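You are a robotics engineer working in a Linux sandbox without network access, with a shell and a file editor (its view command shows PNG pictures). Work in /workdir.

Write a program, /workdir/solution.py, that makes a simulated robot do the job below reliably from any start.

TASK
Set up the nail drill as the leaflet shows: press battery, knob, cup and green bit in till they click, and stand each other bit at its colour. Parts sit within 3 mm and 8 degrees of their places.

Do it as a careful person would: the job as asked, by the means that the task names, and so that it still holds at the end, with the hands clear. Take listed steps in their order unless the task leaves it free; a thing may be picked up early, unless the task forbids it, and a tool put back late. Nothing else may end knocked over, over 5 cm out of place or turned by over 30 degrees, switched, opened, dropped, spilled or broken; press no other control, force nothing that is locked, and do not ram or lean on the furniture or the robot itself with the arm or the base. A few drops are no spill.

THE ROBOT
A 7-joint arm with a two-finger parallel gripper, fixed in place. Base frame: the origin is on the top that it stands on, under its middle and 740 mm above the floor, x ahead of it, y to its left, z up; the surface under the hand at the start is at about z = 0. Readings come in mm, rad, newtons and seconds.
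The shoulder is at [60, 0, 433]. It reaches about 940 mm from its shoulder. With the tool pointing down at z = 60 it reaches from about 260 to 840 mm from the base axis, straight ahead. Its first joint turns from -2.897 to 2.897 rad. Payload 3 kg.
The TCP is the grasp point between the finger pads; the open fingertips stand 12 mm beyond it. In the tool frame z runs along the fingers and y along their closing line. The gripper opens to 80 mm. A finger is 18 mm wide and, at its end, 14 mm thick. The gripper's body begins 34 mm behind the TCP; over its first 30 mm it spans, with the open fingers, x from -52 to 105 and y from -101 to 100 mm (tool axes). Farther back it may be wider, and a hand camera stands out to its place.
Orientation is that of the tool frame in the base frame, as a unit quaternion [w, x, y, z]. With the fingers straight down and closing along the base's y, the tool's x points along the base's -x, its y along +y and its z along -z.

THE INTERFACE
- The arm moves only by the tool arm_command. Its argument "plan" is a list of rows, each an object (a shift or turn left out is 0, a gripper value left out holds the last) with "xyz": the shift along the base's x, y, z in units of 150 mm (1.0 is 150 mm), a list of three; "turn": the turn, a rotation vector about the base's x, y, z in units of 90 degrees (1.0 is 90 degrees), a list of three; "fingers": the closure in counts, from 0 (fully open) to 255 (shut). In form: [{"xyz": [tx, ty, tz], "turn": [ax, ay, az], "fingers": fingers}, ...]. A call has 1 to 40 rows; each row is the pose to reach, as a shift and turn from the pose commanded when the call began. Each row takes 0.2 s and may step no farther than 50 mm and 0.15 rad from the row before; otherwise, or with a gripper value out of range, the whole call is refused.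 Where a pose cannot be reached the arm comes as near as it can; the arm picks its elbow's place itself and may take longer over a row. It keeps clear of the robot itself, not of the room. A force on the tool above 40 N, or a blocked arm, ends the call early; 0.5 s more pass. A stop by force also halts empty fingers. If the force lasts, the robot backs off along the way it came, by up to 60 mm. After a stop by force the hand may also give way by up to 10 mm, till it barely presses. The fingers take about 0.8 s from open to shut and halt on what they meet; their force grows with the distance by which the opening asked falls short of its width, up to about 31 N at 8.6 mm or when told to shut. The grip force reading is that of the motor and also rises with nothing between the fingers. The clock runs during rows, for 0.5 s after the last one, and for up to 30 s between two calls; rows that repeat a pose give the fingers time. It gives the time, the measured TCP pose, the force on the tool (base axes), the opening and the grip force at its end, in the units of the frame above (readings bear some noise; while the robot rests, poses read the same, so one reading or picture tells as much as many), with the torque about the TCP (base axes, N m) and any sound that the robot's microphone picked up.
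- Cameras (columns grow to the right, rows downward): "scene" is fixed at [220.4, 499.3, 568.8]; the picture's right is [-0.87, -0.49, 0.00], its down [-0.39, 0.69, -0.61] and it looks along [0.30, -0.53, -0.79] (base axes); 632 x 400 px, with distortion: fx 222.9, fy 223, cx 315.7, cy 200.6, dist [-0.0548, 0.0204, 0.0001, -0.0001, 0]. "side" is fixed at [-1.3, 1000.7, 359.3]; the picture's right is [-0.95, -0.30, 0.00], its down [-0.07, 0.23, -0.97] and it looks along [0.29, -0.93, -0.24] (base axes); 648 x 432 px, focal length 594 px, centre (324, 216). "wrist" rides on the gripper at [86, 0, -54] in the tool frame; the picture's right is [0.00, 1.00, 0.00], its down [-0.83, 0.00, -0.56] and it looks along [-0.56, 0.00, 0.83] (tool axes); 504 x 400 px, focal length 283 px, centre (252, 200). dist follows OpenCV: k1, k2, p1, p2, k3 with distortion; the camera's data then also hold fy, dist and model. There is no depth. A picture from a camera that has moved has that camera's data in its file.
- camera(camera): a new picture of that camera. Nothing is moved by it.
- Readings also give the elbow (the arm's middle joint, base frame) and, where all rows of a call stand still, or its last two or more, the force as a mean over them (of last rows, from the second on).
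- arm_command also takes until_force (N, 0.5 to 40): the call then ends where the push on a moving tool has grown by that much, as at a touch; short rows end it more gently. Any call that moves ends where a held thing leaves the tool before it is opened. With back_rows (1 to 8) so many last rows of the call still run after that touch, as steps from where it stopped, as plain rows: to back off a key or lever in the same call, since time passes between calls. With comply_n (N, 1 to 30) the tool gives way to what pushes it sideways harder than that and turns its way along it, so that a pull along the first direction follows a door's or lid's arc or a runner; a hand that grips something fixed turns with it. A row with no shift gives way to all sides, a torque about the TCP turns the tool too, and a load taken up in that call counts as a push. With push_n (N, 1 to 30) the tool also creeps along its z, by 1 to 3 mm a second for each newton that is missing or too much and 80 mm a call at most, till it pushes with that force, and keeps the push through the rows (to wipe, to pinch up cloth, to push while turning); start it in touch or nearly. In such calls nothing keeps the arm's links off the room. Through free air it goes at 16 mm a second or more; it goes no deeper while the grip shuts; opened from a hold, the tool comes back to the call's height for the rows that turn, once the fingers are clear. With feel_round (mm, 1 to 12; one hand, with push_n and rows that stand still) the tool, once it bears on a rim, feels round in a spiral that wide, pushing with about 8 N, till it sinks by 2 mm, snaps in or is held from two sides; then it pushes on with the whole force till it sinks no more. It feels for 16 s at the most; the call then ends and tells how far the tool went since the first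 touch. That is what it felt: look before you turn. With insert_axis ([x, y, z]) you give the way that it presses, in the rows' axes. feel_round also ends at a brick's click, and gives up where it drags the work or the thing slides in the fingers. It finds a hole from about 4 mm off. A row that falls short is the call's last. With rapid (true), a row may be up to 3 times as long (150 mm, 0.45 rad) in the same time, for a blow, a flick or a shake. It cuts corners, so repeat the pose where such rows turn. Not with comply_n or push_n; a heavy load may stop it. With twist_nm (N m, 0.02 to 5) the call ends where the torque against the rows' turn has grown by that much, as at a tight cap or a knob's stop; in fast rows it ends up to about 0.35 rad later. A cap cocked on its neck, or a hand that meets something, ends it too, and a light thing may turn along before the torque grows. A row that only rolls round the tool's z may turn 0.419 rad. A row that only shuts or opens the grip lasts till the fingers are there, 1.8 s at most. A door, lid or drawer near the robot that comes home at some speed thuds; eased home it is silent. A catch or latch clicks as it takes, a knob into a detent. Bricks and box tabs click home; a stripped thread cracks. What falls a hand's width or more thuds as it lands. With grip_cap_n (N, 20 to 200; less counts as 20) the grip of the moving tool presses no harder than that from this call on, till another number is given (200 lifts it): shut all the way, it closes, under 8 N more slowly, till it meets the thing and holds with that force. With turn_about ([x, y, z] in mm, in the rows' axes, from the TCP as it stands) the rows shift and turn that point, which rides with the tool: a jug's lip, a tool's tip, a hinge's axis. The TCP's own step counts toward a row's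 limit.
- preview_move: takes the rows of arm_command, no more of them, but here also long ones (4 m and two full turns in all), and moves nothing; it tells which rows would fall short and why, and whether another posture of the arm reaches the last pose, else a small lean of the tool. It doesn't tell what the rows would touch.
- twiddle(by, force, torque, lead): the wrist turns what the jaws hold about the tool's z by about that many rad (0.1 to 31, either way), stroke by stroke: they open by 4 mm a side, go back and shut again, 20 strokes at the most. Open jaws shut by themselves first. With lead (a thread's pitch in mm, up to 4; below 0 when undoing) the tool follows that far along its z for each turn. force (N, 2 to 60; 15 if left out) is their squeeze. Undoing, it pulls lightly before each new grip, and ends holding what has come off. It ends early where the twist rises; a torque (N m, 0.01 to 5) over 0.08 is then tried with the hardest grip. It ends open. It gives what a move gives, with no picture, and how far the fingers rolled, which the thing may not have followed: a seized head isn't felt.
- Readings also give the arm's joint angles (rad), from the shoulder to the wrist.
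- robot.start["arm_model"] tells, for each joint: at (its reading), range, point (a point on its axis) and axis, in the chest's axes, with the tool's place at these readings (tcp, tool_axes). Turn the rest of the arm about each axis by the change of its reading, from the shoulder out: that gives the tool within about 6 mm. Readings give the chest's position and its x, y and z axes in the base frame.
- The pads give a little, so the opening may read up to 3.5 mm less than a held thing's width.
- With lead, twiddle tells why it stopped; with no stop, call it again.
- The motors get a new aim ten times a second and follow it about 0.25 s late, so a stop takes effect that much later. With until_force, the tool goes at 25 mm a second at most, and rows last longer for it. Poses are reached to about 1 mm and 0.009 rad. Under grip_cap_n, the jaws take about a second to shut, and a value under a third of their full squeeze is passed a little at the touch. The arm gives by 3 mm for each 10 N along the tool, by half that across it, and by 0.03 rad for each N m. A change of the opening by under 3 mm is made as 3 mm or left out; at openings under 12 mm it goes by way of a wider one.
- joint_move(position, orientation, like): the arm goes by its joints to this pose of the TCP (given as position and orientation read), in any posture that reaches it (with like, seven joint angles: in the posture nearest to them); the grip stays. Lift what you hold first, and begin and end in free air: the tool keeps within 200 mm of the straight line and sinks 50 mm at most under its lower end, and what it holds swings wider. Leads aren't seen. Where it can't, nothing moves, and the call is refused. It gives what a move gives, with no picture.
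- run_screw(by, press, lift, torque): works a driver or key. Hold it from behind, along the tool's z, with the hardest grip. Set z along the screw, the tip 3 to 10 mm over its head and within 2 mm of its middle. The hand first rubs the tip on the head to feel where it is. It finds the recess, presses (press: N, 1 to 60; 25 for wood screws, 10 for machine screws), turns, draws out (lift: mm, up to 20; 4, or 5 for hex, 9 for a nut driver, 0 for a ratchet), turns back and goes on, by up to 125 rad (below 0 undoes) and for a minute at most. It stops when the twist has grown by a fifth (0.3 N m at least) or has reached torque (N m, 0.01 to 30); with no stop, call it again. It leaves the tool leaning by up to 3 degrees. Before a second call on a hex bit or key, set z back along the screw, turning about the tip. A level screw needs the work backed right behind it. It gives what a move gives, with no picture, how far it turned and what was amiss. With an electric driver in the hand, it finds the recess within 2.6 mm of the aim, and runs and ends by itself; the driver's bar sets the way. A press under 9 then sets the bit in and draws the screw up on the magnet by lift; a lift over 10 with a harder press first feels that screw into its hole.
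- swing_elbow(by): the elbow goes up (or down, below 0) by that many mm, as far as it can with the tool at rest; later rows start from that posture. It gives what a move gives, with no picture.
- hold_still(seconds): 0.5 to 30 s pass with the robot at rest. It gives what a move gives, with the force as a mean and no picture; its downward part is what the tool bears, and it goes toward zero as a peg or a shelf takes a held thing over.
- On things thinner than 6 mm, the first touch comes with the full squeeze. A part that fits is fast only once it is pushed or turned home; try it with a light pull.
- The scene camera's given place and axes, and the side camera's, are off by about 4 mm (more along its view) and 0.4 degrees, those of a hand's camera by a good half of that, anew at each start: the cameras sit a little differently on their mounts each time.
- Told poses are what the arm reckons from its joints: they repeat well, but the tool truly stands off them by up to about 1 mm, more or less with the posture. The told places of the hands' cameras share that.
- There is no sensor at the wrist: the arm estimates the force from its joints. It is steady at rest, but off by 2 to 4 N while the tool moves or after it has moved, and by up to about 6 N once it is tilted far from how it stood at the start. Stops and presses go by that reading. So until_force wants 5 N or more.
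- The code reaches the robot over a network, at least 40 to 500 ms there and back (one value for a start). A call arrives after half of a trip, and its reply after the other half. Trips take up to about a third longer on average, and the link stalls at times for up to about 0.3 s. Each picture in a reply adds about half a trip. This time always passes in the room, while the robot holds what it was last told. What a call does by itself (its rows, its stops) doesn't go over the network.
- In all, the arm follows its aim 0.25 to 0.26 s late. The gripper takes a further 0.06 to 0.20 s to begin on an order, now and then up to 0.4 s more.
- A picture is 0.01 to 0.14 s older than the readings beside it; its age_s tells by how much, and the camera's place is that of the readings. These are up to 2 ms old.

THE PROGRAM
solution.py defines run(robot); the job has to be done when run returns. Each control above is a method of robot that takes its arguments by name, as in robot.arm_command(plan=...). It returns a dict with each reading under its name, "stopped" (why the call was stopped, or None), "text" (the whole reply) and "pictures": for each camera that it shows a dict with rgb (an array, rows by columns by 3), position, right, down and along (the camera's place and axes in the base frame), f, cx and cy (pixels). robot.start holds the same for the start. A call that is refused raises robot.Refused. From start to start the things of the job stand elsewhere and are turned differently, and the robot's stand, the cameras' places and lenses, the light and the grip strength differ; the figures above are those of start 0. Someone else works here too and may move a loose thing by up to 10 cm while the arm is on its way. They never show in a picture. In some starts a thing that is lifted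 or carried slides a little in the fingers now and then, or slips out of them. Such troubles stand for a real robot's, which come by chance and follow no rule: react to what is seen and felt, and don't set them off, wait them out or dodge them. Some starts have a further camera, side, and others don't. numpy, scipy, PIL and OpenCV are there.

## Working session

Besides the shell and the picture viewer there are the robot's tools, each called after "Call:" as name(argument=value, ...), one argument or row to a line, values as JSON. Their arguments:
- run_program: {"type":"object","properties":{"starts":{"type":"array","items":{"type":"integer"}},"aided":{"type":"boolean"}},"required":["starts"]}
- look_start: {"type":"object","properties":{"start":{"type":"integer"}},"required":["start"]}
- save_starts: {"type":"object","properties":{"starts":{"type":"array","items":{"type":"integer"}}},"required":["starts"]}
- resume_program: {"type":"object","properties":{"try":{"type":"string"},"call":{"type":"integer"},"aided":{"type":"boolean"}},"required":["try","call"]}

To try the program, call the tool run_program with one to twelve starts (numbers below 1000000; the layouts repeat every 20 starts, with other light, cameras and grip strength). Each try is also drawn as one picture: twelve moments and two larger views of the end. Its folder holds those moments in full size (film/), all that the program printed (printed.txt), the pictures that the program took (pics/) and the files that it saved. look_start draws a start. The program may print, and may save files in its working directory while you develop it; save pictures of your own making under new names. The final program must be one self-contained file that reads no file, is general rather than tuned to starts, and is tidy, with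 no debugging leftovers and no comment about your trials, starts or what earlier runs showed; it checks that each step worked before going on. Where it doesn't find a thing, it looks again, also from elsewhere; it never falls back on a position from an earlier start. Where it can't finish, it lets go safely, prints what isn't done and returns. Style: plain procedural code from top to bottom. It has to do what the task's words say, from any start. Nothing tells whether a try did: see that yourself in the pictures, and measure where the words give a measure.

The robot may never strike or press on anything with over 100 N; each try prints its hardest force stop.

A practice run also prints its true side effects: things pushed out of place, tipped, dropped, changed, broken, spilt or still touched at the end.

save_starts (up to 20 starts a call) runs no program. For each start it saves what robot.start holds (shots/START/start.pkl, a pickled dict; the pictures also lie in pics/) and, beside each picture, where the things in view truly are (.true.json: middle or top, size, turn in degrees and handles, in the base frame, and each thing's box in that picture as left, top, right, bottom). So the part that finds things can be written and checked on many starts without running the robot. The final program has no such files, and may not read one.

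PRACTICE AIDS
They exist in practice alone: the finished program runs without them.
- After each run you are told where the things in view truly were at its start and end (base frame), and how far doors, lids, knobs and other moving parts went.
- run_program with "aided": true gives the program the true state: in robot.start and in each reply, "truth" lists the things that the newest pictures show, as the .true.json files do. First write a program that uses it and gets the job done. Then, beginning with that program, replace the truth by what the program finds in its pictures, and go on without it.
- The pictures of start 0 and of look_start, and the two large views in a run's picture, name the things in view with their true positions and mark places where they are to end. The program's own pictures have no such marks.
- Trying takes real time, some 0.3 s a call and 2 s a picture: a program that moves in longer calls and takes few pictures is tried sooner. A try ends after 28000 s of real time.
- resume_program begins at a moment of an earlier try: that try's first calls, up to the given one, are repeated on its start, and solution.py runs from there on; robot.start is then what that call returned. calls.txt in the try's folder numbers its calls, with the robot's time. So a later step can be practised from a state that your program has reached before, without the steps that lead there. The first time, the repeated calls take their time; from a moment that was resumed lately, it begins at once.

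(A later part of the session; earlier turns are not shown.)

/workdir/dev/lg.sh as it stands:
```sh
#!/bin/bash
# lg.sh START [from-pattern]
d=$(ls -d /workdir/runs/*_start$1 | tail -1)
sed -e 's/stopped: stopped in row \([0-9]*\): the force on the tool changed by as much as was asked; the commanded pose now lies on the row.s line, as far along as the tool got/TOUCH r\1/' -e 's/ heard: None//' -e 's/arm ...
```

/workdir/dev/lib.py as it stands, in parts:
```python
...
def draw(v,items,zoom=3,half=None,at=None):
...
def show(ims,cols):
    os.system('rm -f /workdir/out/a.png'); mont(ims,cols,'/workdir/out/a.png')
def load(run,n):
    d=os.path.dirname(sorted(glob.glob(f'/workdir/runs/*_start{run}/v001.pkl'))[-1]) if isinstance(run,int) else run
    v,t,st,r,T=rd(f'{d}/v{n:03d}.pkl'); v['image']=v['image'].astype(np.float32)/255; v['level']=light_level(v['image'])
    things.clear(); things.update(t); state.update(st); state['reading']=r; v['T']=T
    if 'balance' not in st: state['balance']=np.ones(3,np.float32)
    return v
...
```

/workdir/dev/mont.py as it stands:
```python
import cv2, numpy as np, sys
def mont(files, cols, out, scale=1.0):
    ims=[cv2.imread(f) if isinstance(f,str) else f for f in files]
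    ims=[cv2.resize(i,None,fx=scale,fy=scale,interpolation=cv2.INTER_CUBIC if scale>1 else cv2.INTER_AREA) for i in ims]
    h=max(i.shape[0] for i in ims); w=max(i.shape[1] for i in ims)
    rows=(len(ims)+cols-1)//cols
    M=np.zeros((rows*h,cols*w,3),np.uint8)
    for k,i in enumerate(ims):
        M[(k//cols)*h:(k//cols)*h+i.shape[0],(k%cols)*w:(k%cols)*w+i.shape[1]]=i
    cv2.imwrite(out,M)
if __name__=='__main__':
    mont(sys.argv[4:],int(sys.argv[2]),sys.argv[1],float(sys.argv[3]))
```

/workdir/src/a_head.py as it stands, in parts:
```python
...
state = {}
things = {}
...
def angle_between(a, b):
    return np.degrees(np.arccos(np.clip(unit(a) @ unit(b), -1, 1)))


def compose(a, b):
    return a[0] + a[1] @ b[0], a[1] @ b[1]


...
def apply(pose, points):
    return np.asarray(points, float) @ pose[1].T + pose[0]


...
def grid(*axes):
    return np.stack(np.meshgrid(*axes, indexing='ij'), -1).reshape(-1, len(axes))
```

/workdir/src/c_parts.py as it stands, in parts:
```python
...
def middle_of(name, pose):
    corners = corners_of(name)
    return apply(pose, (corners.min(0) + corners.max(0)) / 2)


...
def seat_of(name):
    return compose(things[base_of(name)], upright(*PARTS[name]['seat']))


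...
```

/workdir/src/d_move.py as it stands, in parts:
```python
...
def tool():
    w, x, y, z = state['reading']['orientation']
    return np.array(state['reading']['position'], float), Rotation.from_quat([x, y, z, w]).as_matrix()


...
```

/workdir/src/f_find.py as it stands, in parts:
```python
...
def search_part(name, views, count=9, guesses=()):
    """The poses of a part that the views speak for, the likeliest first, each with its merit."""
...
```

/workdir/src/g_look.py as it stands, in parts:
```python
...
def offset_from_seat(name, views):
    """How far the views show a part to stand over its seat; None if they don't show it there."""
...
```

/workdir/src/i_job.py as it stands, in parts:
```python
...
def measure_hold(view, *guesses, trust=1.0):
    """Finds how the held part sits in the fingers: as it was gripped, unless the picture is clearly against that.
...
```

```bash
cd /workdir; cat src/h_plan.py src/d_move.py
```

```text
# ---------------------------------------------------------------- choosing grasps

PAD = 4 * Z
STAND_OFF = 60
HOVER = 22
AWKWARD = 12


def is_end_on(hold):
    """Whether the camera looks along a part in this hold, so that its head hides its tip."""
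    return angle_between(hold[1][:, 2], CAMERA[0] - hold[0]) < 16


def square_holds(name):
    """Ways to hold a part between the pads (its pose in the tool's frame), each with what speaks against it."""
    found = []
    for slant in np.arange(-150, 151, 7.5):
        axis = turn(Y * np.radians(slant)) @ -Z
        for roll in (0, np.pi / 2) if name == 'battery' else (0,):
            hold = PAD - axis * PARTS[name]['grip'], frame(axis, np.cross(Y, axis)) @ turn(Z * roll)
            found.append((abs(slant) / 20 + max(-slant, 0) / 40 + 4 * is_end_on(hold) + roll, hold))
    return found


def rough_holds(name, pose):
    """Ways to hold a part that only serve to move it: also askew in the fingers, or off their middle."""
    found = [(0, hold) for _, hold in square_holds(name)]
    for _ in range(0 if name == 'battery' else 600):
        tilt, (along, aside) = dice.uniform(-1, 1), dice.uniform(-1, 1, 2) * (6, 1.5)
        rotation = turn(Z * dice.uniform(0, 2 * np.pi)) @ frame(-Z) @ turn(Y * tilt)
        hand = apply(pose, Z * (PARTS[name]['grip'] + along)) - rotation @ (PAD + Y * aside), rotation
        hold = compose(inverse(hand), (pose[0], frame(pose[1][:, 2], Z)))
        if abs(hold[1][1, 2]) < 0.72:
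            found.append((0.5 + 6 * hold[1][1, 2] ** 2 + abs(along) / 5 + abs(aside), hold))
    return found


def width_in(name, hold):
    """How wide a part is between the pads, a thin shank aside."""
    corners = corners_of(name)
    return np.ptp(apply(hold, corners[np.hypot(corners[:, 0], corners[:, 1]) > 1.8])[:, 1])


def stances(name, pose, hold, opening, taking):
    """The tool's poses that have a part in this hold, raised a little where the fingers would meet the ground."""
    if name == 'battery':
        rotations = pose[1] @ spin(2, np.array([0, np.pi])) @ hold[1].T
    else:
        rotations = frame(pose[1][:, 2], Z) @ spin(2, np.arange(24) * np.pi / 12) @ hold[1].T
    positions = pose[0] - rotations @ hold[0]
    tips = carried((positions, rotations), finger_points(opening))
    rises = np.maximum(ground_under(tips) + 1.2 - tips[..., 2], 0).max(1)
    in_pad = apply(hold, Z * PARTS[name]['grip']) - PAD - rotations[:, 2] * rises[:, None]
    good = abs(in_pad).max(1) < 6.5 if taking else rises < (5 if pose[1][2, 2] > 0.9 else 20)
    return (positions + np.outer(rises, Z))[good], rotations[good]


def route(poses, blocks):
    """A posture for the first pose from which the arm goes straight on through the others: (cost, posture)."""
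    found = easy_postures(poses[0])
    if not len(found):
        return np.inf, None
    costs = strain(found) + 0.1 * np.maximum(20 - arm_clearance(found, blocks), 0)
    best = np.inf, None
    for _ in range(3):
        if costs.min() > best[0]:
            break
        path = [found[costs.argmin()]]
        for pose in poses[1:]:
            path.append(None if path[-1] is None else follow(path[-1], pose))
        if path[-1] is not None and limit_room(np.array(path)).min() > 0.03 and not is_shaky(np.array(path)).any():
            spare = arm_clearance(np.array(path), blocks).min()
            if spare > 0:
                cost = strain(np.array(path)).max() + 0.1 * max(20 - spare, 0)
                best = min(best, (cost, path[0]), key=lambda each: each[0])
        costs[abs(found - path[0]).max(1) < 0.4] = np.inf
    return best


def lift_for(name, pose):
    """How far a part has to rise before it is free."""
    return 8 + max(0, -floating(name, pose)[1])


def best_stance(name, pose, hold, rise, taking, limit=np.inf):
    """How the hand best takes a part at a pose, or leaves it there; None if there is no way under the limit's cost.

    The empty hand comes or goes along its fingers. The part goes straight up, or comes straight down, by rise.
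    """
    blocks, best = obstacles(name), None
    way = [(STAND_OFF, 0), (0, 0), (0, rise), (40, rise)] if taking else [(0, rise), (0, 0), (STAND_OFF, 0)]
    steps = np.vstack([(0, 0)] + [np.linspace(a, b, 4) for a, b in zip(way, way[1:])])
    for play, handicap in ((14, 0), (9, 1.5), (6, 3)):
        opening = width_in(name, hold) + play
        if handicap > limit or opening > 78:
            continue
        positions, rotations = stances(name, pose, hold, opening, taking)
        spares = np.full(len(positions), 40.0)
        for back, up in steps:
            free = spares > 0
            if free.any():
                poses = positions[free] - rotations[free, :, 2] * back + Z * up, rotations[free]
                spares[free] = np.minimum(spares[free], hand_clearance(poses, opening, blocks))
        ranked = []
        for stance, spare in zip(zip(positions, rotations), spares):
            fall = 0 if taking else (apply(stance, hold[0]) - pose[0])[2]
            crowding = handicap + 0.4 * max(10 - spare, 0) + 0.6 * max(fall - 5, 0) + state['shyness'] * dice.uniform()
            found = postures(stance) if spare > 0 and crowding < limit else []
            if len(found):
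                ranked.append((crowding + strain(found).min(), crowding, stance))
        for least, crowding, stance in sorted(ranked, key=lambda each: each[0]):
            if least < limit - 0.3:
                cost, posture = route([backed(shifted(stance, Z * up), back) for back, up in way], blocks)
                if cost + crowding < limit:
                    limit = cost + crowding
                    best = dict(cost=limit, stance=stance, posture=posture, opening=opening)
    return best


def plan_pick(name, pose, holds, goals, rise):
    """How best to take a part from a pose so that it can be left at one of some others; None if there is no way."""
    best, limit = None, np.inf
    for cost, hold in sorted(holds, key=lambda each: each[0]):
        if cost > limit - 0.3 or apply(hold, corners_of(name))[:, 2].min() < -29:
            continue
        taking = best_stance(name, pose, hold, lift_for(name, pose), True, limit - cost)
        for goal in goals if taking else []:
            spent = cost + taking['cost']
            leaving = best_stance(name, goal, compose(inverse(taking['stance']), pose), rise, False, limit - spent)
            if leaving:
                limit = spent + leaving['cost']
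                best = dict(taking, cost=limit, goal=goal)
    return best


def plan_to_seat(name, pose):
    return plan_pick(name, pose, square_holds(name), [seat_of(name)], PARTS[name]['depth'] + HOVER)


def plan_ahead(name, pose):
    """The plan to take a part from a pose to its seat, once the parts before it are in theirs."""
    known = dict(things)
    for other in list(PARTS)[:list(PARTS).index(name)]:
        if other not in RINGS:
            things[other] = seat_of(other)
    plan = plan_to_seat(name, pose)
    things.clear()
    things.update(known)
    return plan


def lying(name, level):
    """The rotation that a part comes to rest in on its side, heading this way."""
    corners = corners_of(name) - Z * 0.63 * size_of(name)[2]
    rotations = [frame(level + Z * rise, np.cross(Z, level)) for rise in np.linspace(-0.25, 0.25, 21)]
    return max(rotations, key=lambda rotation: (corners @ rotation[2]).min())


def resting(name, spot, rotation):
    """The pose of a part that rests at a spot."""
    pose = spot - rotation @ SHAPES[name][0]['middle'], rotation
    return shifted(pose, -Z * floating(name, pose)[1])


def free_places(name, count):
    """Poses for a part to rest in on the open mat."""
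    spots_ = SHOULDER * (1, 1, 0) + heading(dice.uniform(-2, 2, 800)) * dice.uniform(330, 600, (800, 1))
    room = np.min([distance_to(each, spots_ + 20 * Z) for each in obstacles(name) if each is not TABLE], 0)
    room = np.minimum(room, inside_mat(spots_))
    for index, spot in enumerate(spots_[np.argsort(-np.minimum(room, 140), kind='stable')[:count]]):
        level = turn(Z * dice.uniform(-1.7, 1.7)) @ unit((SHOULDER - spot) * (1, 1, 0))
        stands = name in ('battery', 'knob') and index % 2 == 0
        yield resting(name, spot, frame(Z, level) if stands else lying(name, level))


def board_places(name):
    """Poses for a bit to lie in on a board, its head towards an edge, where the hand can come at it from low down."""
    for board in BOARDS if name in BITS else ():
        for edge in np.array([(52, 0, 0), (-52, 0, 0), (0, 87, 0), (0, -87, 0)]):
            level = things[board][1] @ turn(Z * dice.uniform(-0.6, 0.6)) @ unit(edge)
            yield resting(name, apply(things[board], edge), lying(name, level))


def good_places(name):
    """Resting places from which a part can be taken to its seat, each with the cost of that, the best first."""
    places = [(plan_ahead(name, pose), pose) for pose in (*board_places(name), *free_places(name, 10))]
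    return sorted([(plan['cost'], pose) for plan, pose in places if plan], key=lambda each: each[0])


def plan_drag(name):
    """How the fingertips best bear on a lying part and draw it towards more room; None if there is no way."""
    blocks, corners = obstacles(name), apply(things[name], corners_of(name))
    width = size_of(name)[1]
    top = apply(things[name], Z * PARTS[name]['grip']) + Z * width / 2
    shifts = np.vstack([0 * Z, 35 * heading(np.arange(24) * np.pi / 12)])
    room = sum(np.min([distance_to(each, top + shifts + Z * up) for each in blocks if each is not TABLE], 0)
               for up in (0, 50))
    for shift in shifts[np.argsort(-room)][:(room > room[0]).sum()]:
        swept = corners + np.linspace(0 * Z, shift, 8)[:, None] + 3 * Z
        spares = clearance(swept, 0, blocks)
        if spares.min() < min(spares[0], 1) - 0.5:
            continue
        leans = heading(dice.uniform(0, 2 * np.pi, 1500)) * dice.uniform(0, 0.9, (1500, 1))
        rotations = turn(leans) @ spin(2, dice.uniform(0, 2 * np.pi, 1500)) @ frame(-Z)
        positions = top - rotations[:, :, 2] * TIP
        offsets = [shift * share - 2 * Z for share in (0, 0.3, 0.6, 1)]
        offsets += [-rotations[:, :, 2] * back for back in (20, STAND_OFF)]
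        spares = np.min([hand_clearance((positions + offset, rotations), width / 2, blocks) for offset in offsets], 0)
        costs = np.linalg.norm(leans, axis=1) + 4 * abs(rotations[:, 2, 1]) - 2 * abs(rotations[:, :, 1] @ unit(shift))
        for index in [index for index in np.argsort(costs) if spares[index] > 0][:30]:
            stance = positions[index], rotations[index]
            end = shifted(stance, shift)
            posture = route([backed(stance, STAND_OFF), stance, end, backed(end, STAND_OFF)], blocks)[1]
            if posture is not None:
                return dict(stance=stance, posture=posture, shift=shift)
    return None


def seat_room(name):
    """In how many of the plainer holds the hand can leave a part in its seat with some ease."""
    rise = PARTS[name]['depth'] + HOVER
    return sum(best_stance(name, seat_of(name), hold, rise, False, AWKWARD) is not None
               for cost, hold in square_holds(name) if cost < 2.7)


def plan_slide(name):
    """How the hand best draws the dock a short way by its battery to more room round the seats; None if no help."""
    def total_room():
        return sum(np.sqrt(seat_room(each)) for each in {name, *RINGS} - set(state['seated']))

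    dock, others, least = things['dock'], obstacles('dock', *state['seated']), seat_room(name)
    plan, most, best = plan_to_seat('battery', seat_of('battery')), total_room(), None
    for shift in 40 * heading(np.arange(12) * np.pi / 6) if plan else []:
        points = np.vstack([apply(dock, shell((-85, -55, -35), (85, 55, 0), 15)), apply(plan['stance'], BODY_POINTS)])
        spares = clearance(points + np.linspace(0 * Z, shift, 12)[:, None], 0, others)
        things['dock'] = shifted(dock, shift)
        move_with_dock()
        room = total_room() if spares.min() > min(spares[0], 2) - 0.5 and seat_room(name) > least else 0
        if room > most:
            most, best = room, dict(plan, shift=shift)
    things['dock'] = dock
    move_with_dock()
    return best


# ---------------------------------------------------------------- moving

def tool():
    w, x, y, z = state['reading']['orientation']
    return np.array(state['reading']['position'], float), Rotation.from_quat([x, y, z, w]).as_matrix()


def joints():
    return np.array(state['reading']['joint angles'], float)


def gap():
    return state['reading']['finger_gap']


def tool_at(posture):
    position, rotation = link_frames(posture[None])[6]
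    return position[0], rotation[0]


def note(reply, aim):
    """Keeps a move's readings and the pose that the arm is now told to hold; true if the move ran to its end."""
    state['reading'] = reply
    state['heard'] += str(reply.get('heard') or '')
    fell_short = np.linalg.norm(tool()[0] - aim[0]) > 3 + 0.5 * np.linalg.norm(reply['force'])
    state['aim'] = tool() if reply['stopped'] or fell_short else aim
    if state['held'] and gap() < 2:
        name, state['held'], state['lost'] = state['held'], None, True
        raise Failed(f'the {name} slipped out of the fingers')
    return not reply['stopped']


def glide(pose, step=10.0, **options):
    """Moves the tool straight to a pose, by this many mm a row."""
    position, rotation = state['aim']
    shift, twist = pose[0] - position, turn_between(rotation, pose[1])
    count = min(int(max(np.linalg.norm(shift) / step, np.linalg.norm(twist) / 0.1)) + 1, 40)
    rows = [{'xyz': (shift * share / 150).tolist(), 'turn': (twist * share / (np.pi / 2)).tolist()}
            for share in np.linspace(0, 1, count + 1)[1:]]
    return note(state['robot'].arm_command(plan=rows, **options), pose)


def feel_to(pose, step=5.0, force=8):
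    """Moves the tool straight to a pose, with care; it has to arrive."""
    glide(pose, step, until_force=force)
    if np.linalg.norm(tool()[0] - pose[0]) > 2.5:
        raise Failed('the hand was held up on its way')


def backed(pose, distance):
    """A pose of the tool drawn back along its fingers."""
    return shifted(pose, -pose[1][:, 2] * distance)


def set_fingers(opening):
    closure = int(np.clip(255 * (1 - opening / 80), 0, 255))
    note(state['robot'].arm_command(plan=[{'fingers': closure}] * 3), state['aim'])


def spare_room(postures_, blocks):
    """For each posture, how far the arm, the hand and what it holds stay from the obstacles."""
    poses = link_frames(postures_)[6]
    spare = np.minimum(hand_clearance(poses, gap(), blocks), arm_clearance(postures_, blocks))
    if state['held']:
        half = size_of(state['held']) * (0.5, 0.5, 1)
        points = apply(state['hold'], shell(-half * (1, 1, 0), half, 12))
        spare = np.minimum(spare, clearance(carried(poses, points), 0, blocks))
    return spare


def easy_postures(pose):
    """The postures for a pose that keep well off the joints' limits, and off those that the arm did not get to."""
    found = postures(pose)
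    for missed in state['missed']:
        found = found[abs(found - missed).max(1) > 0.35]
    return found[(limit_room(found) > 0.1) & ~is_shaky(found)]


def between(start, end, step):
    """Postures on the straight way from one to another, no more than a step apart."""
    return np.linspace(start, end, int(abs(end - start).max() / step) + 2)[1:]


def is_clear(start, end, room):
    """Whether the straight way by the joints stays high and off all things, but near the ends of the whole journey."""
    path, (ends, groups) = between(start, end, 0.025), room
    tips = link_frames(path)[6][0]
    apart = tips[:, None] - ends
    if (tips[:, 2] < np.minimum(110, (ends[:, 2] - 5 + np.linalg.norm(apart[..., :2], axis=2)).min(1))).any():
        return False
    for blocks, margin, spares in groups:
        needed = np.minimum(margin, (spares - 2 + margin / 200 * np.linalg.norm(apart, axis=2)).min(1))
        if not all((spare_room(path[k::4], blocks) > needed[k::4]).all() for k in range(min(4, len(path)))):
            return False
    return True


def climb(posture, room):
    """Postures that lead up from one by short clear steps, each to where there is most room."""
    found, blocks = [posture], obstacles()
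    for count in range(12):
        steps = found[-1] + dice.normal(0, 0.04 + 0.015 * count, (150, 7))
        steps = np.clip(steps, JOINT_LOW + 0.06, JOINT_HIGH - 0.06)
        steps = steps[~is_shaky(steps)]
        heights = np.minimum(link_frames(steps)[6][0][:, 2], 380)
        ranks = np.argsort(3 * strain(steps) - 2 * spare_room(steps, blocks) - heights)
        found.append(next((step for step in steps[ranks[:12]] if is_clear(found[-1], step, room)), found[-1]))
    return found


def room_for(start, goal, margin):
    """What is_clear needs to know of a journey: its ends, and the obstacles with their margins and their room there."""
    ends, groups = np.array([start, goal]), ((loose_blocks(), margin), (fixed_blocks(), margin / 2))
    return link_frames(ends)[6][0], [(blocks, width, spare_room(ends, blocks)) for blocks, width in groups]


def find_way(start, goal, room):
    """Postures between which the arm goes straight from one posture to another; None if it finds no way."""
    if is_clear(start, goal, room):
        return [start, goal]
    up, down = climb(start, room), climb(goal, room)[::-1]
    for spread in np.linspace(0, 1, 80):
        middle = (up[-1] + down[0]) / 2
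        folded = np.array([middle[0] + middle[2], -0.3, 0, 2.5, 0, 1, middle[6]])
        middle += (folded - middle) * dice.uniform(0, spread) + dice.normal(0, 0.3 * spread, 7)
        middle = np.clip(middle, JOINT_LOW + 0.1, JOINT_HIGH - 0.1)
        if not is_shaky(middle[None])[0] and is_clear(up[-1], middle, room) and is_clear(middle, down[0], room):
            way, rest = [start], up[1:] + [middle] + down
            while rest:
                last = next((k for k in range(len(rest) - 1, 0, -1) if is_clear(way[-1], rest[k], room)), 0)
                way, rest = way + [rest[last]], rest[last + 1:]
            return way
    return None


def level_way(start, goal, height):
    """Postures that take the tool across at a height, in a bow that is left to chance."""
    shares = np.linspace(0, 1, 12)[:, None]
    arch = np.sin(np.pi * shares)
    ends, rotations = link_frames(np.array([start, goal]))[6]
    line = ends[0] + shares * (ends[1] - ends[0])
    line += dice.uniform(-40, 120) * arch * unit(line * (1, 1, 0))
    line[:, 2] = np.maximum(line[:, 2], height)
    pointing = unit((1 - shares) * rotations[0, :, 2] + shares * rotations[1, :, 2] - 0.5 * arch * Z)
    path = start + shares * (goal - start) + arch * dice.normal(0, 0.3, 7)
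    for _ in range(15):
        frames = link_frames(path)
        tips, along = frames[6][0], frames[6][1][:, :, 2]
        slopes = jacobians(frames)
        slopes[..., 3:] = np.cross(slopes[..., 3:], along[:, None]) / 10
        error = np.hstack([(line - tips) / 300, (pointing - along) / 10])[..., None]
        step = slopes @ np.linalg.solve(slopes.transpose(0, 2, 1) @ slopes + 0.01 * np.eye(6), error)
        path = np.clip(path + np.clip(step[..., 0], -0.2, 0.2), JOINT_LOW + 0.06, JOINT_HIGH - 0.06)
    return [start, *path[~is_shaky(path)], goal]


def track(way):
    """How long the tool's track along some postures is, and how high it leads."""
    tips = link_frames(np.vstack([way[0], *(between(a, b, 0.1) for a, b in zip(way, way[1:]))]))[6][0]
    return np.array([np.linalg.norm(np.diff(tips, axis=0), axis=1).sum(), tips[:, 2].max()])


def find_low_way(start, goal, room):
    """The lowest and shortest of many level ways that is clear; None if none is."""
    ways = sorted((level_way(start, goal, height) for height in np.linspace(115, 320, 60)),
                  key=lambda way: track(way) @ (0.2, 1))
    return next((way for way in ways if all(is_clear(a, b, room) for a, b in zip(way, way[1:]))), None)


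def strides(start, end):
    """Postures to halt at on a straight way; with a part in the hand they lie close together."""
    count = max(track([start, end])[0] / 35, abs(end - start).max() / 0.4) if state['held'] else abs(end - start).max()
    halts = np.linspace(start, end, int(count) + 2)[1:-1]
    return [*halts[~is_shaky(halts)], end]


def travel(goal):
    """Takes the arm to a posture by a clear way; false if it finds none.

    A part is carried low and slowly, so that it does not get far if it should fall.
    """
    low = [(find_low_way, 20), (find_low_way, 15)] if state['held'] else []
    for find, margin in low + [(find_way, margin) for margin in (39, 39, 28, 18)]:
        way = find(joints(), goal, room_for(joints(), goal, margin))
        if way and all(swing(posture) for a, b in zip(way, way[1:]) for posture in strides(a, b)):
            return True
    return False


def swing(posture, halvings=3):
    """Moves straight by the joints; a move that is refused is made in halves."""
    pose = tool_at(posture)
    x, y, z, w = Rotation.from_matrix(pose[1]).as_quat()
    try:
        reply = state['robot'].joint_move(position=pose[0].tolist(), orientation=[w, x, y, z], like=posture.tolist())
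    except state['robot'].Refused:
        half = (joints() + posture) / 2
        return halvings > 0 and not is_shaky(half[None])[0] and all(swing(to, halvings - 1) for to in (half, posture))
    return note(reply, pose)
```

```bash
cd /workdir; dev/lg.sh 393 | head -150 | tail -110; cat dev/x_debug.py
```

```text
392s call 184 TOUCH r8 F [-1.0, 0.5, 0.5] at [152.5, 575.7, 14.8] gap 27.3
400s grasped grip@[2.2 0. 9.6] tip@[-28.4 0. 27.7]
400s measure_hold v40 c189 grip@[2. 0. 9.5] tip@[-28.7 0. 27.4] slant -59.7 side 0.0 gap 11.1 err [-0.2 0.4 -0.2] tilt 82:82
400s pick black v40 c189 
400s find_low_way v40 c189 [484.1 156.7]
421s call 208 TOUCH r9 F [-1.2, -0.8, 2.2] at [341.6, 344.4, 35.8] gap 11.1
439s inspect black v42 c218 (True, 'err [0.1 0. -0.6] tilt 83:82')
439s put_down v42 c218 cpu6 
439s plan_pick black v42 c218 cost 8.8 slant 30 skew -0 at [342.8 344.8 35.3] open 27 q [0.7 1. 0. 1.6 0.2 1.5 0.2] goal [250. 96.1 21.4]
439s prepare black v42 c218 cpu102 
439s plan_pick battery v42 c218 cost 0.4 slant -0 skew -0 at [195.8 393.6 71.5] open 35 q [1.2 0.3 -0. 2.6 -0. 0.2 -0.6] goal [344.5 168.5 13.4]
439s prepare battery v42 c218 
448s refine battery v43 c222 [195.9 393.7 19. ] err [-0.2 -0.2 -1.1] tilt 0:0
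450s refine battery v44 c224 [195.8 394.1 18.9] err [-0.2 0.1 -1.2] tilt 0:0
452s refine battery v45 c226 [196. 394. 19.2] err [-0. -0.1 -0.9] tilt 0:0
459s grasped grip@[0.2 0. 4.8] tip@[0.1 0. 52.8]
459s measure_hold v46 c231 grip@[0.1 -0.4 4.8] tip@[-0.6 -0.1 52.8] slant -0.9 side -0.4 gap 20.7 err [-0.1 0.2 -0.9] tilt 1:0
459s pick battery v46 c231 
459s find_low_way v46 c231 [373.4 118.7]
476s refine dock v47 c249 [302. 126.1 39.6] err [0. 0.1 -0.4] tilt 0:0
476s measure_hold v47 c249 grip@[-0. -0.3 4.7] tip@[-0.8 -0.1 52.7] slant -0.9 side -0.3 gap 20.7 err [0.7 0.7 -1.5] tilt 0:1
478s refine dock v48 c251 [301.9 126.1 39.6] err [-0.1 0.1 -0.4] tilt 0:0
478s measure_hold v48 c251 grip@[-0.1 -0.1 4.7] tip@[-0.9 0.2 52.7] slant -1.0 side -0.5 gap 20.7 err [0.5 0.6 -1.2] tilt 0:1
481s refine dock v49 c253 [302. 126.2 39.5] err [-0. 0.2 -0.5] tilt 0:0
481s measure_hold v49 c253 grip@[0. -0.3 4.8] tip@[-0.8 0. 52.8] slant -1.0 side -0.3 gap 20.7 err [0.3 -0.1 -1.4] tilt 0:1
484s call 256 TOUCH r13 F [0.2, 0.1, 2.3] at [344.4, 169.6, 82.5] gap 20.7
502s call 272 stopped: None heard: snap F [-1.0, 0.4, 7.3] at [344.4, 169.4, 66.9] gap 20.7
503s push_in battery v49 c272 True left [0.2 0.4 0.6] F [-1.0, 0.4, 7.3] snap
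508s offset_from_seat battery v50 c276 0.013761102596731689 err [0.5 -0.2 -1.7] tilt 0:1
508s place battery v50 c276 cpu4 
508s plan_pick knob v50 c276 cpu5 cost 6.9 slant 0 skew 0 at [213.1 316.5 34.5] open 44 q [1.2 0.4 0.1 2.8 0.6 -0. -1.4] goal [320.3 118.2 39.5]
508s prepare knob v50 c276 cpu5 
522s refine knob v51 c282 [213.3 316.8 19.3] err [0.3 0.7 -0.6] tilt 0:0
524s refine knob v52 c284 [213.1 316.9 19.1] err [0.1 0.9 -0.8] tilt 0:0
526s refine knob v53 c286 [213.1 316.9 19.2] err [0.1 0.9 -0.7] tilt 0:0
532s grasped grip@[-0. 0. 4.2] tip@[0. -0. 15.2]
532s measure_hold v54 c291 grip@[-0.2 -0.5 3.9] tip@[0. -0.4 14.9] slant 0.9 side -0.1 gap 28.2 err [0.5 0.9 -0.5] tilt 1:0
532s pick knob v54 c291 
532s find_low_way v54 c291 [293.2 115.3]
548s refine dock v55 c305 [302.5 125.7 39.9] err [0.5 -0.3 -0.1] tilt 0:0
548s measure_hold v55 c305 grip@[-0.6 -0.4 13.3] tip@[-1.3 -0.3 24.3] slant -3.5 side -0.6 gap 27.9 err [-6.9 -5.3 -5.9] tilt 4:1
548s SLID from grasped grip@[-0. 0. 4.2] tip@[0. -0. 15.2]
550s refine dock v56 c307 [302.5 125.6 39.8] err [0.5 -0.4 -0.2] tilt 0:0
550s measure_hold v56 c307 grip@[-0.4 -0.2 13.4] tip@[-1. -0.2 24.4] slant -3.0 side -0.4 gap 27.9 err [-6.1 -5. -6.3] tilt 0:4
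553s refine dock v57 c309 [302.4 125.6 39.7] err [0.4 -0.4 -0.3] tilt 0:0
553s measure_hold v57 c309 grip@[-0.5 -0.5 13.4] tip@[-1.1 -0.4 24.4] slant -3.1 side -0.6 gap 27.9 err [-5.9 -5. -6.9] tilt 0:3
555s call 312 TOUCH r8 F [0.2, -0.1, 3.1] at [320.7, 117.3, 69.7] gap 27.9
576s push_in knob v57 c335 True left [2.8 1.7 -6.5] F [6.4, 2.7, 35.2] 
576s offset_from_seat knob v58 c336 -0.5132715077780929 err [-10.2 -7.3 -6.2] tilt 0:29
586s call 342 TOUCH r14 F [-1.1, -1.8, 1.2] at [320.8, 117.7, 82.6] gap 0.0
601s push_in knob v58 c356 True left [2.8 2.2 9.5] F [2.2, 0.3, 33.6] 
604s press knob v58 c357 
604s offset_from_seat knob v59 c358 None err [-15.2 -9.3 -5.2] tilt 0:23
622s offset_from_seat knob v61 c367 None err [-15.2 -9.3 -5.2] tilt 0:23
622s place knob RAISED Failed('the knob is not where it was') v 61 call 367
638s survey v67 c381 [50, 15, -20, -55, -90, 85]
664s offset_from_seat knob v69 c391 None err [-15.2 -9.3 -5.2] tilt 0:23
670s REFUSED joint_move it found no way there; nothing moved [0.95, -1.4, 0.01, 2.38, 0.05, 0.11, 1.56] from [0.571, -0.635, 0.045, 2.538, 0.417, 0.391, 1.614]
675s REFUSED joint_move it found no way there; nothing moved [0.95, -1.4, 0.01, 2.38, 0.05, 0.11, 1.56] from [1.026, -0.723, -0.066, 1.836, 2.852, -0.569, -1.127]
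703s inspect knob v71 c410 cpu6 (False, array([360.9, 170.8, 31.7]))
716s inspect knob v73 c417 cpu6 (False, array([239.7, 76.9, 52.3]))
736s inspect knob v75 c427 cpu6 (False, array([310.5, 52.6, 39.1]))
764s inspect knob v77 c437 cpu6 (False, array([290.9, 203. , 52.5]))
780s inspect knob v79 c445 cpu6 (False, array([274.9, 201. , 52.6]))
780s take_stock v79 c445 cpu53 
802s survey v85 c461 [50, 15, -20, -55, -90, 85]
826s offset_from_seat knob v87 c467 None err [-15.2 -9.3 -5.2] tilt 0:23
838s inspect knob v89 c474 cpu8 (False, array([362.3, 170.8, 29.1]))
856s inspect knob v91 c482 cpu8 (False, array([307.3, 50. , 29.9]))
898s inspect knob v93 c500 cpu12 (False, array([-116. , -309.5, 11.5]))
921s REFUSED joint_move it found no way there; nothing moved [-2.29, -1.06, 0.01, 1.85, 0.03, 0.5, 1.04] from [-2.342, -0.265, -0.145, 2.121, 0.648, 0.188, 0.955]
953s inspect knob v95 c516 cpu12 (False, array([295.7, 202.7, 48.4]))
969s inspect knob v97 c524 cpu7 (False, array([292.3, 201.8, 50.9]))
969s take_stock v97 c524 cpu77 
994s survey v103 c540 [50, 15, -20, -55, -90, 85]
1014s offset_from_seat knob v105 c545 None err [-15.2 -9.3 -5.2] tilt 0:23
1036s inspect knob v107 c556 cpu9 (False, array([308.8, 51.1, 32.5]))
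1036s inspect knob RAISED Failed('the camera could not get near') v 107 call 556
1036s take_stock RAISED Failed('the camera could not get near') v 107 call 556
1058s survey v113 c570 [50, 15, -20, -55, -90, 85]
1080s offset_from_seat knob v115 c576 None err [-15.2 -9.3 -5.2] tilt 0:23
1099s inspect knob v117 c587 cpu6 (False, array([361.5, 170.1, 30. ]))
1115s inspect knob v119 c595 cpu7 (False, array([242.7, 75.9, 29.6]))
1131s inspect knob v121 c603 cpu5 (False, array([309.1, 50.5, 30.5]))
1158s inspect knob v123 c611 cpu6 (False, array([296.9, 202.8, 43.8]))
1171s inspect knob v125 c618 cpu4 (False, array([290.9, 204.1, 53.2]))
1171s take_stock v125 c618 cpu54 
1193s survey v131 c633 [50, 15, -20, -55, -90, 85]
1212s offset_from_seat knob v133 c639 None err [-15.2 -9.3 -5.2] tilt 0:23
1226s inspect knob v135 c647 cpu7 (False, array([359.3, 170.4, 33.6]))
1241s inspect knob v137 c655 cpu6 (False, array([309.8, 51.3, 34.5]))
1241s inspect knob RAISED Failed('the camera could not get near') v 137 call 655
1241s take_stock RAISED Failed('the camera could not get near') v 137 call 655
1258s survey v143 c668 [50, 15, -20, -55, -90, 85]
1271s offset_from_seat knob v145 c673 None err [-15.2 -9.3 -5.2] tilt 0:23
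1286s inspect knob v147 c681 cpu5 (False, array([361.7, 170.8, 28.5]))
1305s inspect knob v149 c692 cpu5 (False, array([306. , 49.3, 30.3]))
1321s inspect knob v151 c700 cpu6 (False, array([297.2, 200.3, 30.5]))
1345s inspect knob v152 c706 (False, array([209. , -491.1, 23.6]))
1380s inspect knob v154 c717 cpu20 (False, array([-104.4, -306.4, 15.3]))
1380s take_stock v154 c717 cpu55 
1389s REFUSED joint_move it found no way there; nothing moved [-1.88, -0.9, -0.0, 1.7, -0.01, 1.67, 0.59] from [-2.541, -0.183, -0.026, 2.0, -0.051, 0.843, 0.979]
1406s survey v160 c734 [50, 15, -20, -55, -90, 85]
1427s offset_from_seat knob v162 c740 None err [-15.2 -9.3 -5.2] tilt 0:23
1443s inspect knob v164 c750 cpu6 (False, array([239. , 79.4, 52.8]))
1458s inspect knob v166 c756 cpu9 (False, array([360. , 172.7, 30.8]))
1480s inspect knob v168 c766 cpu6 (False, array([307.4, 49.4, 29.3]))
1508s inspect knob v170 c778 cpu7 (False, array([292.5, 203.3, 51. ]))
1520s inspect knob v172 c784 cpu5 (False, array([292.1, 205.4, 47.6]))
1520s take_stock v172 c784 cpu58 


# ---- development wrapper (not part of the final program)
import pickle,time,traceback
np.set_printoptions(suppress=True,linewidth=170,precision=1)
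LOG=open('log.txt','w'); COUNT=[0]; TRUTH={}
def log(*a): print(f"{state['reading']['time_s']:.0f}s",*a,file=LOG,flush=True)
NAMES={44:'black',46:'yellow',47:'red',48:'blue',49:'green'}
def tname(t):
    n=t['name']
    if 'polishing' in n: return NAMES[int(t['size'][2])]
    if 'knob' not in n and 'drill' not in n and 'handpiece' not in n: return None
    for k in ('battery','knob','cup','handpiece','dock','leaflet','board'):
        if k in n: return k
class Spy:
    def __init__(s,r): s.r=r; s.n=0
    def __getattr__(s,k):
        f=getattr(s.r,k)
        if k in('start','Refused'): return f
        def g(**kw):
            s.n+=1
            try: r=f(**kw)
            except s.r.Refused as e: log('  REFUSED',k,e,np.round(kw.get('like',0),2).tolist(),'from',state['reading']['joint angles']); raise
            if k=='camera':
                for t in r.get('truth') or []:
                    if tname(t): TRUTH[tname(t)]=t
            elif r['stopped'] or r.get('heard'): log('  ',k,'call',s.n,'stopped:',r['stopped'],'heard:',r.get('heard'),'F',r['force'],'at',r['position'],'gap',r['finger_gap'])
            return r
        return g
_snapshot=snapshot
def snapshot():
    v=_snapshot(); COUNT[0]+=1; v['n']=COUNT[0]
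    w=dict(v,image=(v['image']*255+.5).astype(np.uint8),level=None)
    pickle.dump((w,dict(things),{k:x for k,x in state.items() if k not in('robot','reading')},{k:x for k,x in state['reading'].items() if k!='pictures'},dict(TRUTH)),open(f'v{COUNT[0]:03d}.pkl','wb'))
    return v
def err(name,pose):
    t=TRUTH.get(name)
    if not t: return ''
    c=middle_of(name,pose) if name!='dock' else pose[0]-Z*14
    return f"err {c-t['centre']} tilt {angle_between(pose[1][:,2],Z):.0f}:{t['tilt']}"
def hold_text():
    h=state['hold']; n=state['held']
    return f"grip@{apply(h,Z*PARTS[n]['grip'])} tip@{h[0]} slant {np.degrees(np.arctan2(-h[1][0,2],-h[1][2,2])):.1f} side {np.degrees(np.arcsin(h[1][1,2])):.1f} gap {gap()} {err(n,compose(tool(),h))}"
def wrap(name,after=None):
    f=globals()[name]
    def g(*a,**k):
        t=time.process_time()
        try: r=f(*a,**k)
        except Exception as e: log(name,a[0] if a and isinstance(a[0],str) else '','RAISED',repr(e),'v',COUNT[0],'call',state['robot'].n); raise
        log(name,a[0] if a and isinstance(a[0],str) else '',f'v{COUNT[0]} c{state["robot"].n} cpu{time.process_time()-t:.0f}',after(r,*a) if after else '')
        return r
    globals()[name]=g
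wrap('inspect',lambda r,n,g:(r,err(n,things[n]) if r else g[0]))
wrap('take_stock'); wrap('survey',lambda r:state['azimuths']); wrap('measure_dock',lambda r:f"{state['mount'][0]} {err('dock',things['dock'])}")
wrap('refine',lambda r,n,v:f"{r[0]} {err(n,r)}"); wrap('measure_hold',lambda r,v,*g:hold_text()+(' SLID' if r else ''))
def plan_text(r,n,p=None):
    p=p or things[n]
    if not r or p is not things[n]: return bool(r)
    h=compose(inverse(r['stance']),p)
    return f"cost {r['cost']:.1f} slant {np.degrees(np.arctan2(-h[1][0,2],-h[1][2,2])):.0f} skew {np.degrees(np.arcsin(h[1][1,2])):.0f} at {r['stance'][0]} open {r['opening']:.0f} q {r['posture']} goal {r['goal'][0]}"
wrap('plan_pick',lambda r,n,p,*a:plan_text(r,n,p)); wrap('plan_drag',lambda r,n:r and f"{r['stance'][0]} z {r['stance'][1][:,2]} shift {r['shift']}"); wrap('drag'); wrap('plan_slide',lambda r,n:r and r['shift']); wrap('find_low_way',lambda r,a,b,c:r and track(r)); wrap('prepare')
wrap('push_in',lambda r,n,g,rim:f"{r} left {(tool()[0]-g[0])} F {state['reading']['force']} {state['heard']}")
wrap('offset_from_seat',lambda r,n,v:f"{r} {err(n,seat_of(n))}"); wrap('pick'); wrap('place'); wrap('put_down'); wrap('press')
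_mh=measure_hold
def measure_hold(v,*g,**k):
    a=state['grasped']; before=f"grasped grip@{apply(a,Z*PARTS[state['held']]['grip'])} tip@{a[0]}"
    if g: log('  ',before)
    _mh(v,*g,**k)
    if a is not state['grasped']: log('   SLID from',before)
_note=note
def note(reply,aim):
    d=np.array(reply['position'])-aim[0]
    if not reply['stopped'] and np.linalg.norm(d)>3 and np.linalg.norm(reply['force'])<7: log('   SHORT',d,'call',state['robot'].n,reply['text'][:200].replace('\n',' '))
    return _note(reply,aim)
_run=run
def run(robot):
    try: _run(Spy(robot))
    except Exception: traceback.print_exc(file=LOG); print('CRASH',traceback.format_exc()[-600:])
    print('cpu',round(time.process_time()),'pictures',COUNT[0]); LOG.close()
```

```bash
cd /workdir; cat > dev/t1.py <<'E'
from lib import *
d='/workdir/runs/'+[x for x in os.listdir('/workdir/runs') if x.startswith('044') and x.endswith('393')][0]
v=load(d,58)
print(state['held'], offset_from_seat('knob',[v]))
measure_hold(v,trust=0.4)
p=compose(tool(),state['hold']); s=seat_of('knob'); print(p[0]-s[0], angle_between(p[1][:,2],Z), v['T']['knob'])
ims=[draw(v,[('knob',p)],3,60)]
import types
for ns in ((60,61),(68,69),(86,87),(104,105)):
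    vs=[load(d,n) for n in ns]; things.pop('knob',None)
    t=time.time()
    _spots=spots
    def spots(name,views,count): return list(apply(things['dock'],grid(np.arange(-75,76,25),np.arange(-44,45,22),[10])))
    found=search_part('knob',vs,1)
    spots=_spots
    print(ns,time.time()-t,[(round(m,1),middle_of('knob',p)-vs[0]['T']['knob']['centre'],round(angle_between(p[1][:,2],Z))) for m,p in found[:4]])
    if found: ims+= [draw(v,[('knob',found[0][1])],3,60) for v in vs]
show(ims,5)
E
cd dev; python t1.py
```

```text
knob -0.5132715077780929
[6.07 3.36 5.39] 27.6860870552991 {'name': 'speed knob', 'centre': [331.0, 125.0, 55.0], 'size': [30.0, 29.0, 18.0], 'yaw': -178.0, 'tilt': 29, 'foot_top_z': [37.0, 73.0]}
(60, 61) 1.319645881652832 []
(68, 69) 1.3143196105957031 []
(86, 87) 1.2764909267425537 []
(104, 105) 1.3149361610412598 []
```

```bash
cd /workdir/dev; sed -i 's/^    _spots=spots/    import lib; _spots=lib.spots/; s/^    found=search_part/    lib.spots=spots; found=search_part/; s/^    spots=_spots/    lib.spots=_spots/' t1.py; python t1.py
```

```text
knob -0.5132715077780929
[6.07 3.36 5.39] 27.6860870552991 {'name': 'speed knob', 'centre': [331.0, 125.0, 55.0], 'size': [30.0, 29.0, 18.0], 'yaw': -178.0, 'tilt': 29, 'foot_top_z': [37.0, 73.0]}
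(60, 61) 31.8034029006958 [(np.float64(28.0), array([-0.79, -0.02, -3.1 ]), 155), (np.float64(9.1), array([2.58, 0.74, 2.17]), 81), (np.float64(8.3), array([-0.82,  0.29, -2.05]), 132), (np.float64(5.6), array([ 4.03, 36.94, -0.35]), 91)]
(68, 69) 34.935933113098145 [(np.float64(8.5), array([-36.27, -61.82,  -8.56]), 177), (np.float64(8.1), array([-2.05,  0.71,  0.43]), 67), (np.float64(7.6), array([-1.56,  0.78,  3.07]), 136), (np.float64(7.3), array([ 1.66,  1.65, -0.51]), 92)]
(86, 87) 28.945465087890625 [(np.float64(9.4), array([-0.37, -0.02, -0.56]), 126), (np.float64(2.6), array([10.4 , 35.77,  0.76]), 37)]
(104, 105) 27.67449378967285 [(np.float64(14.6), array([-0.09,  0.54, -1.67]), 127), (np.float64(13.2), array([ 0.23, -0.16, -2.06]), 136), (np.float64(10.5), array([ 7.78, 37.3 ,  0.26]), 40), (np.float64(10.0), array([ 8.58, 38.18,  0.74]), 129)]
```

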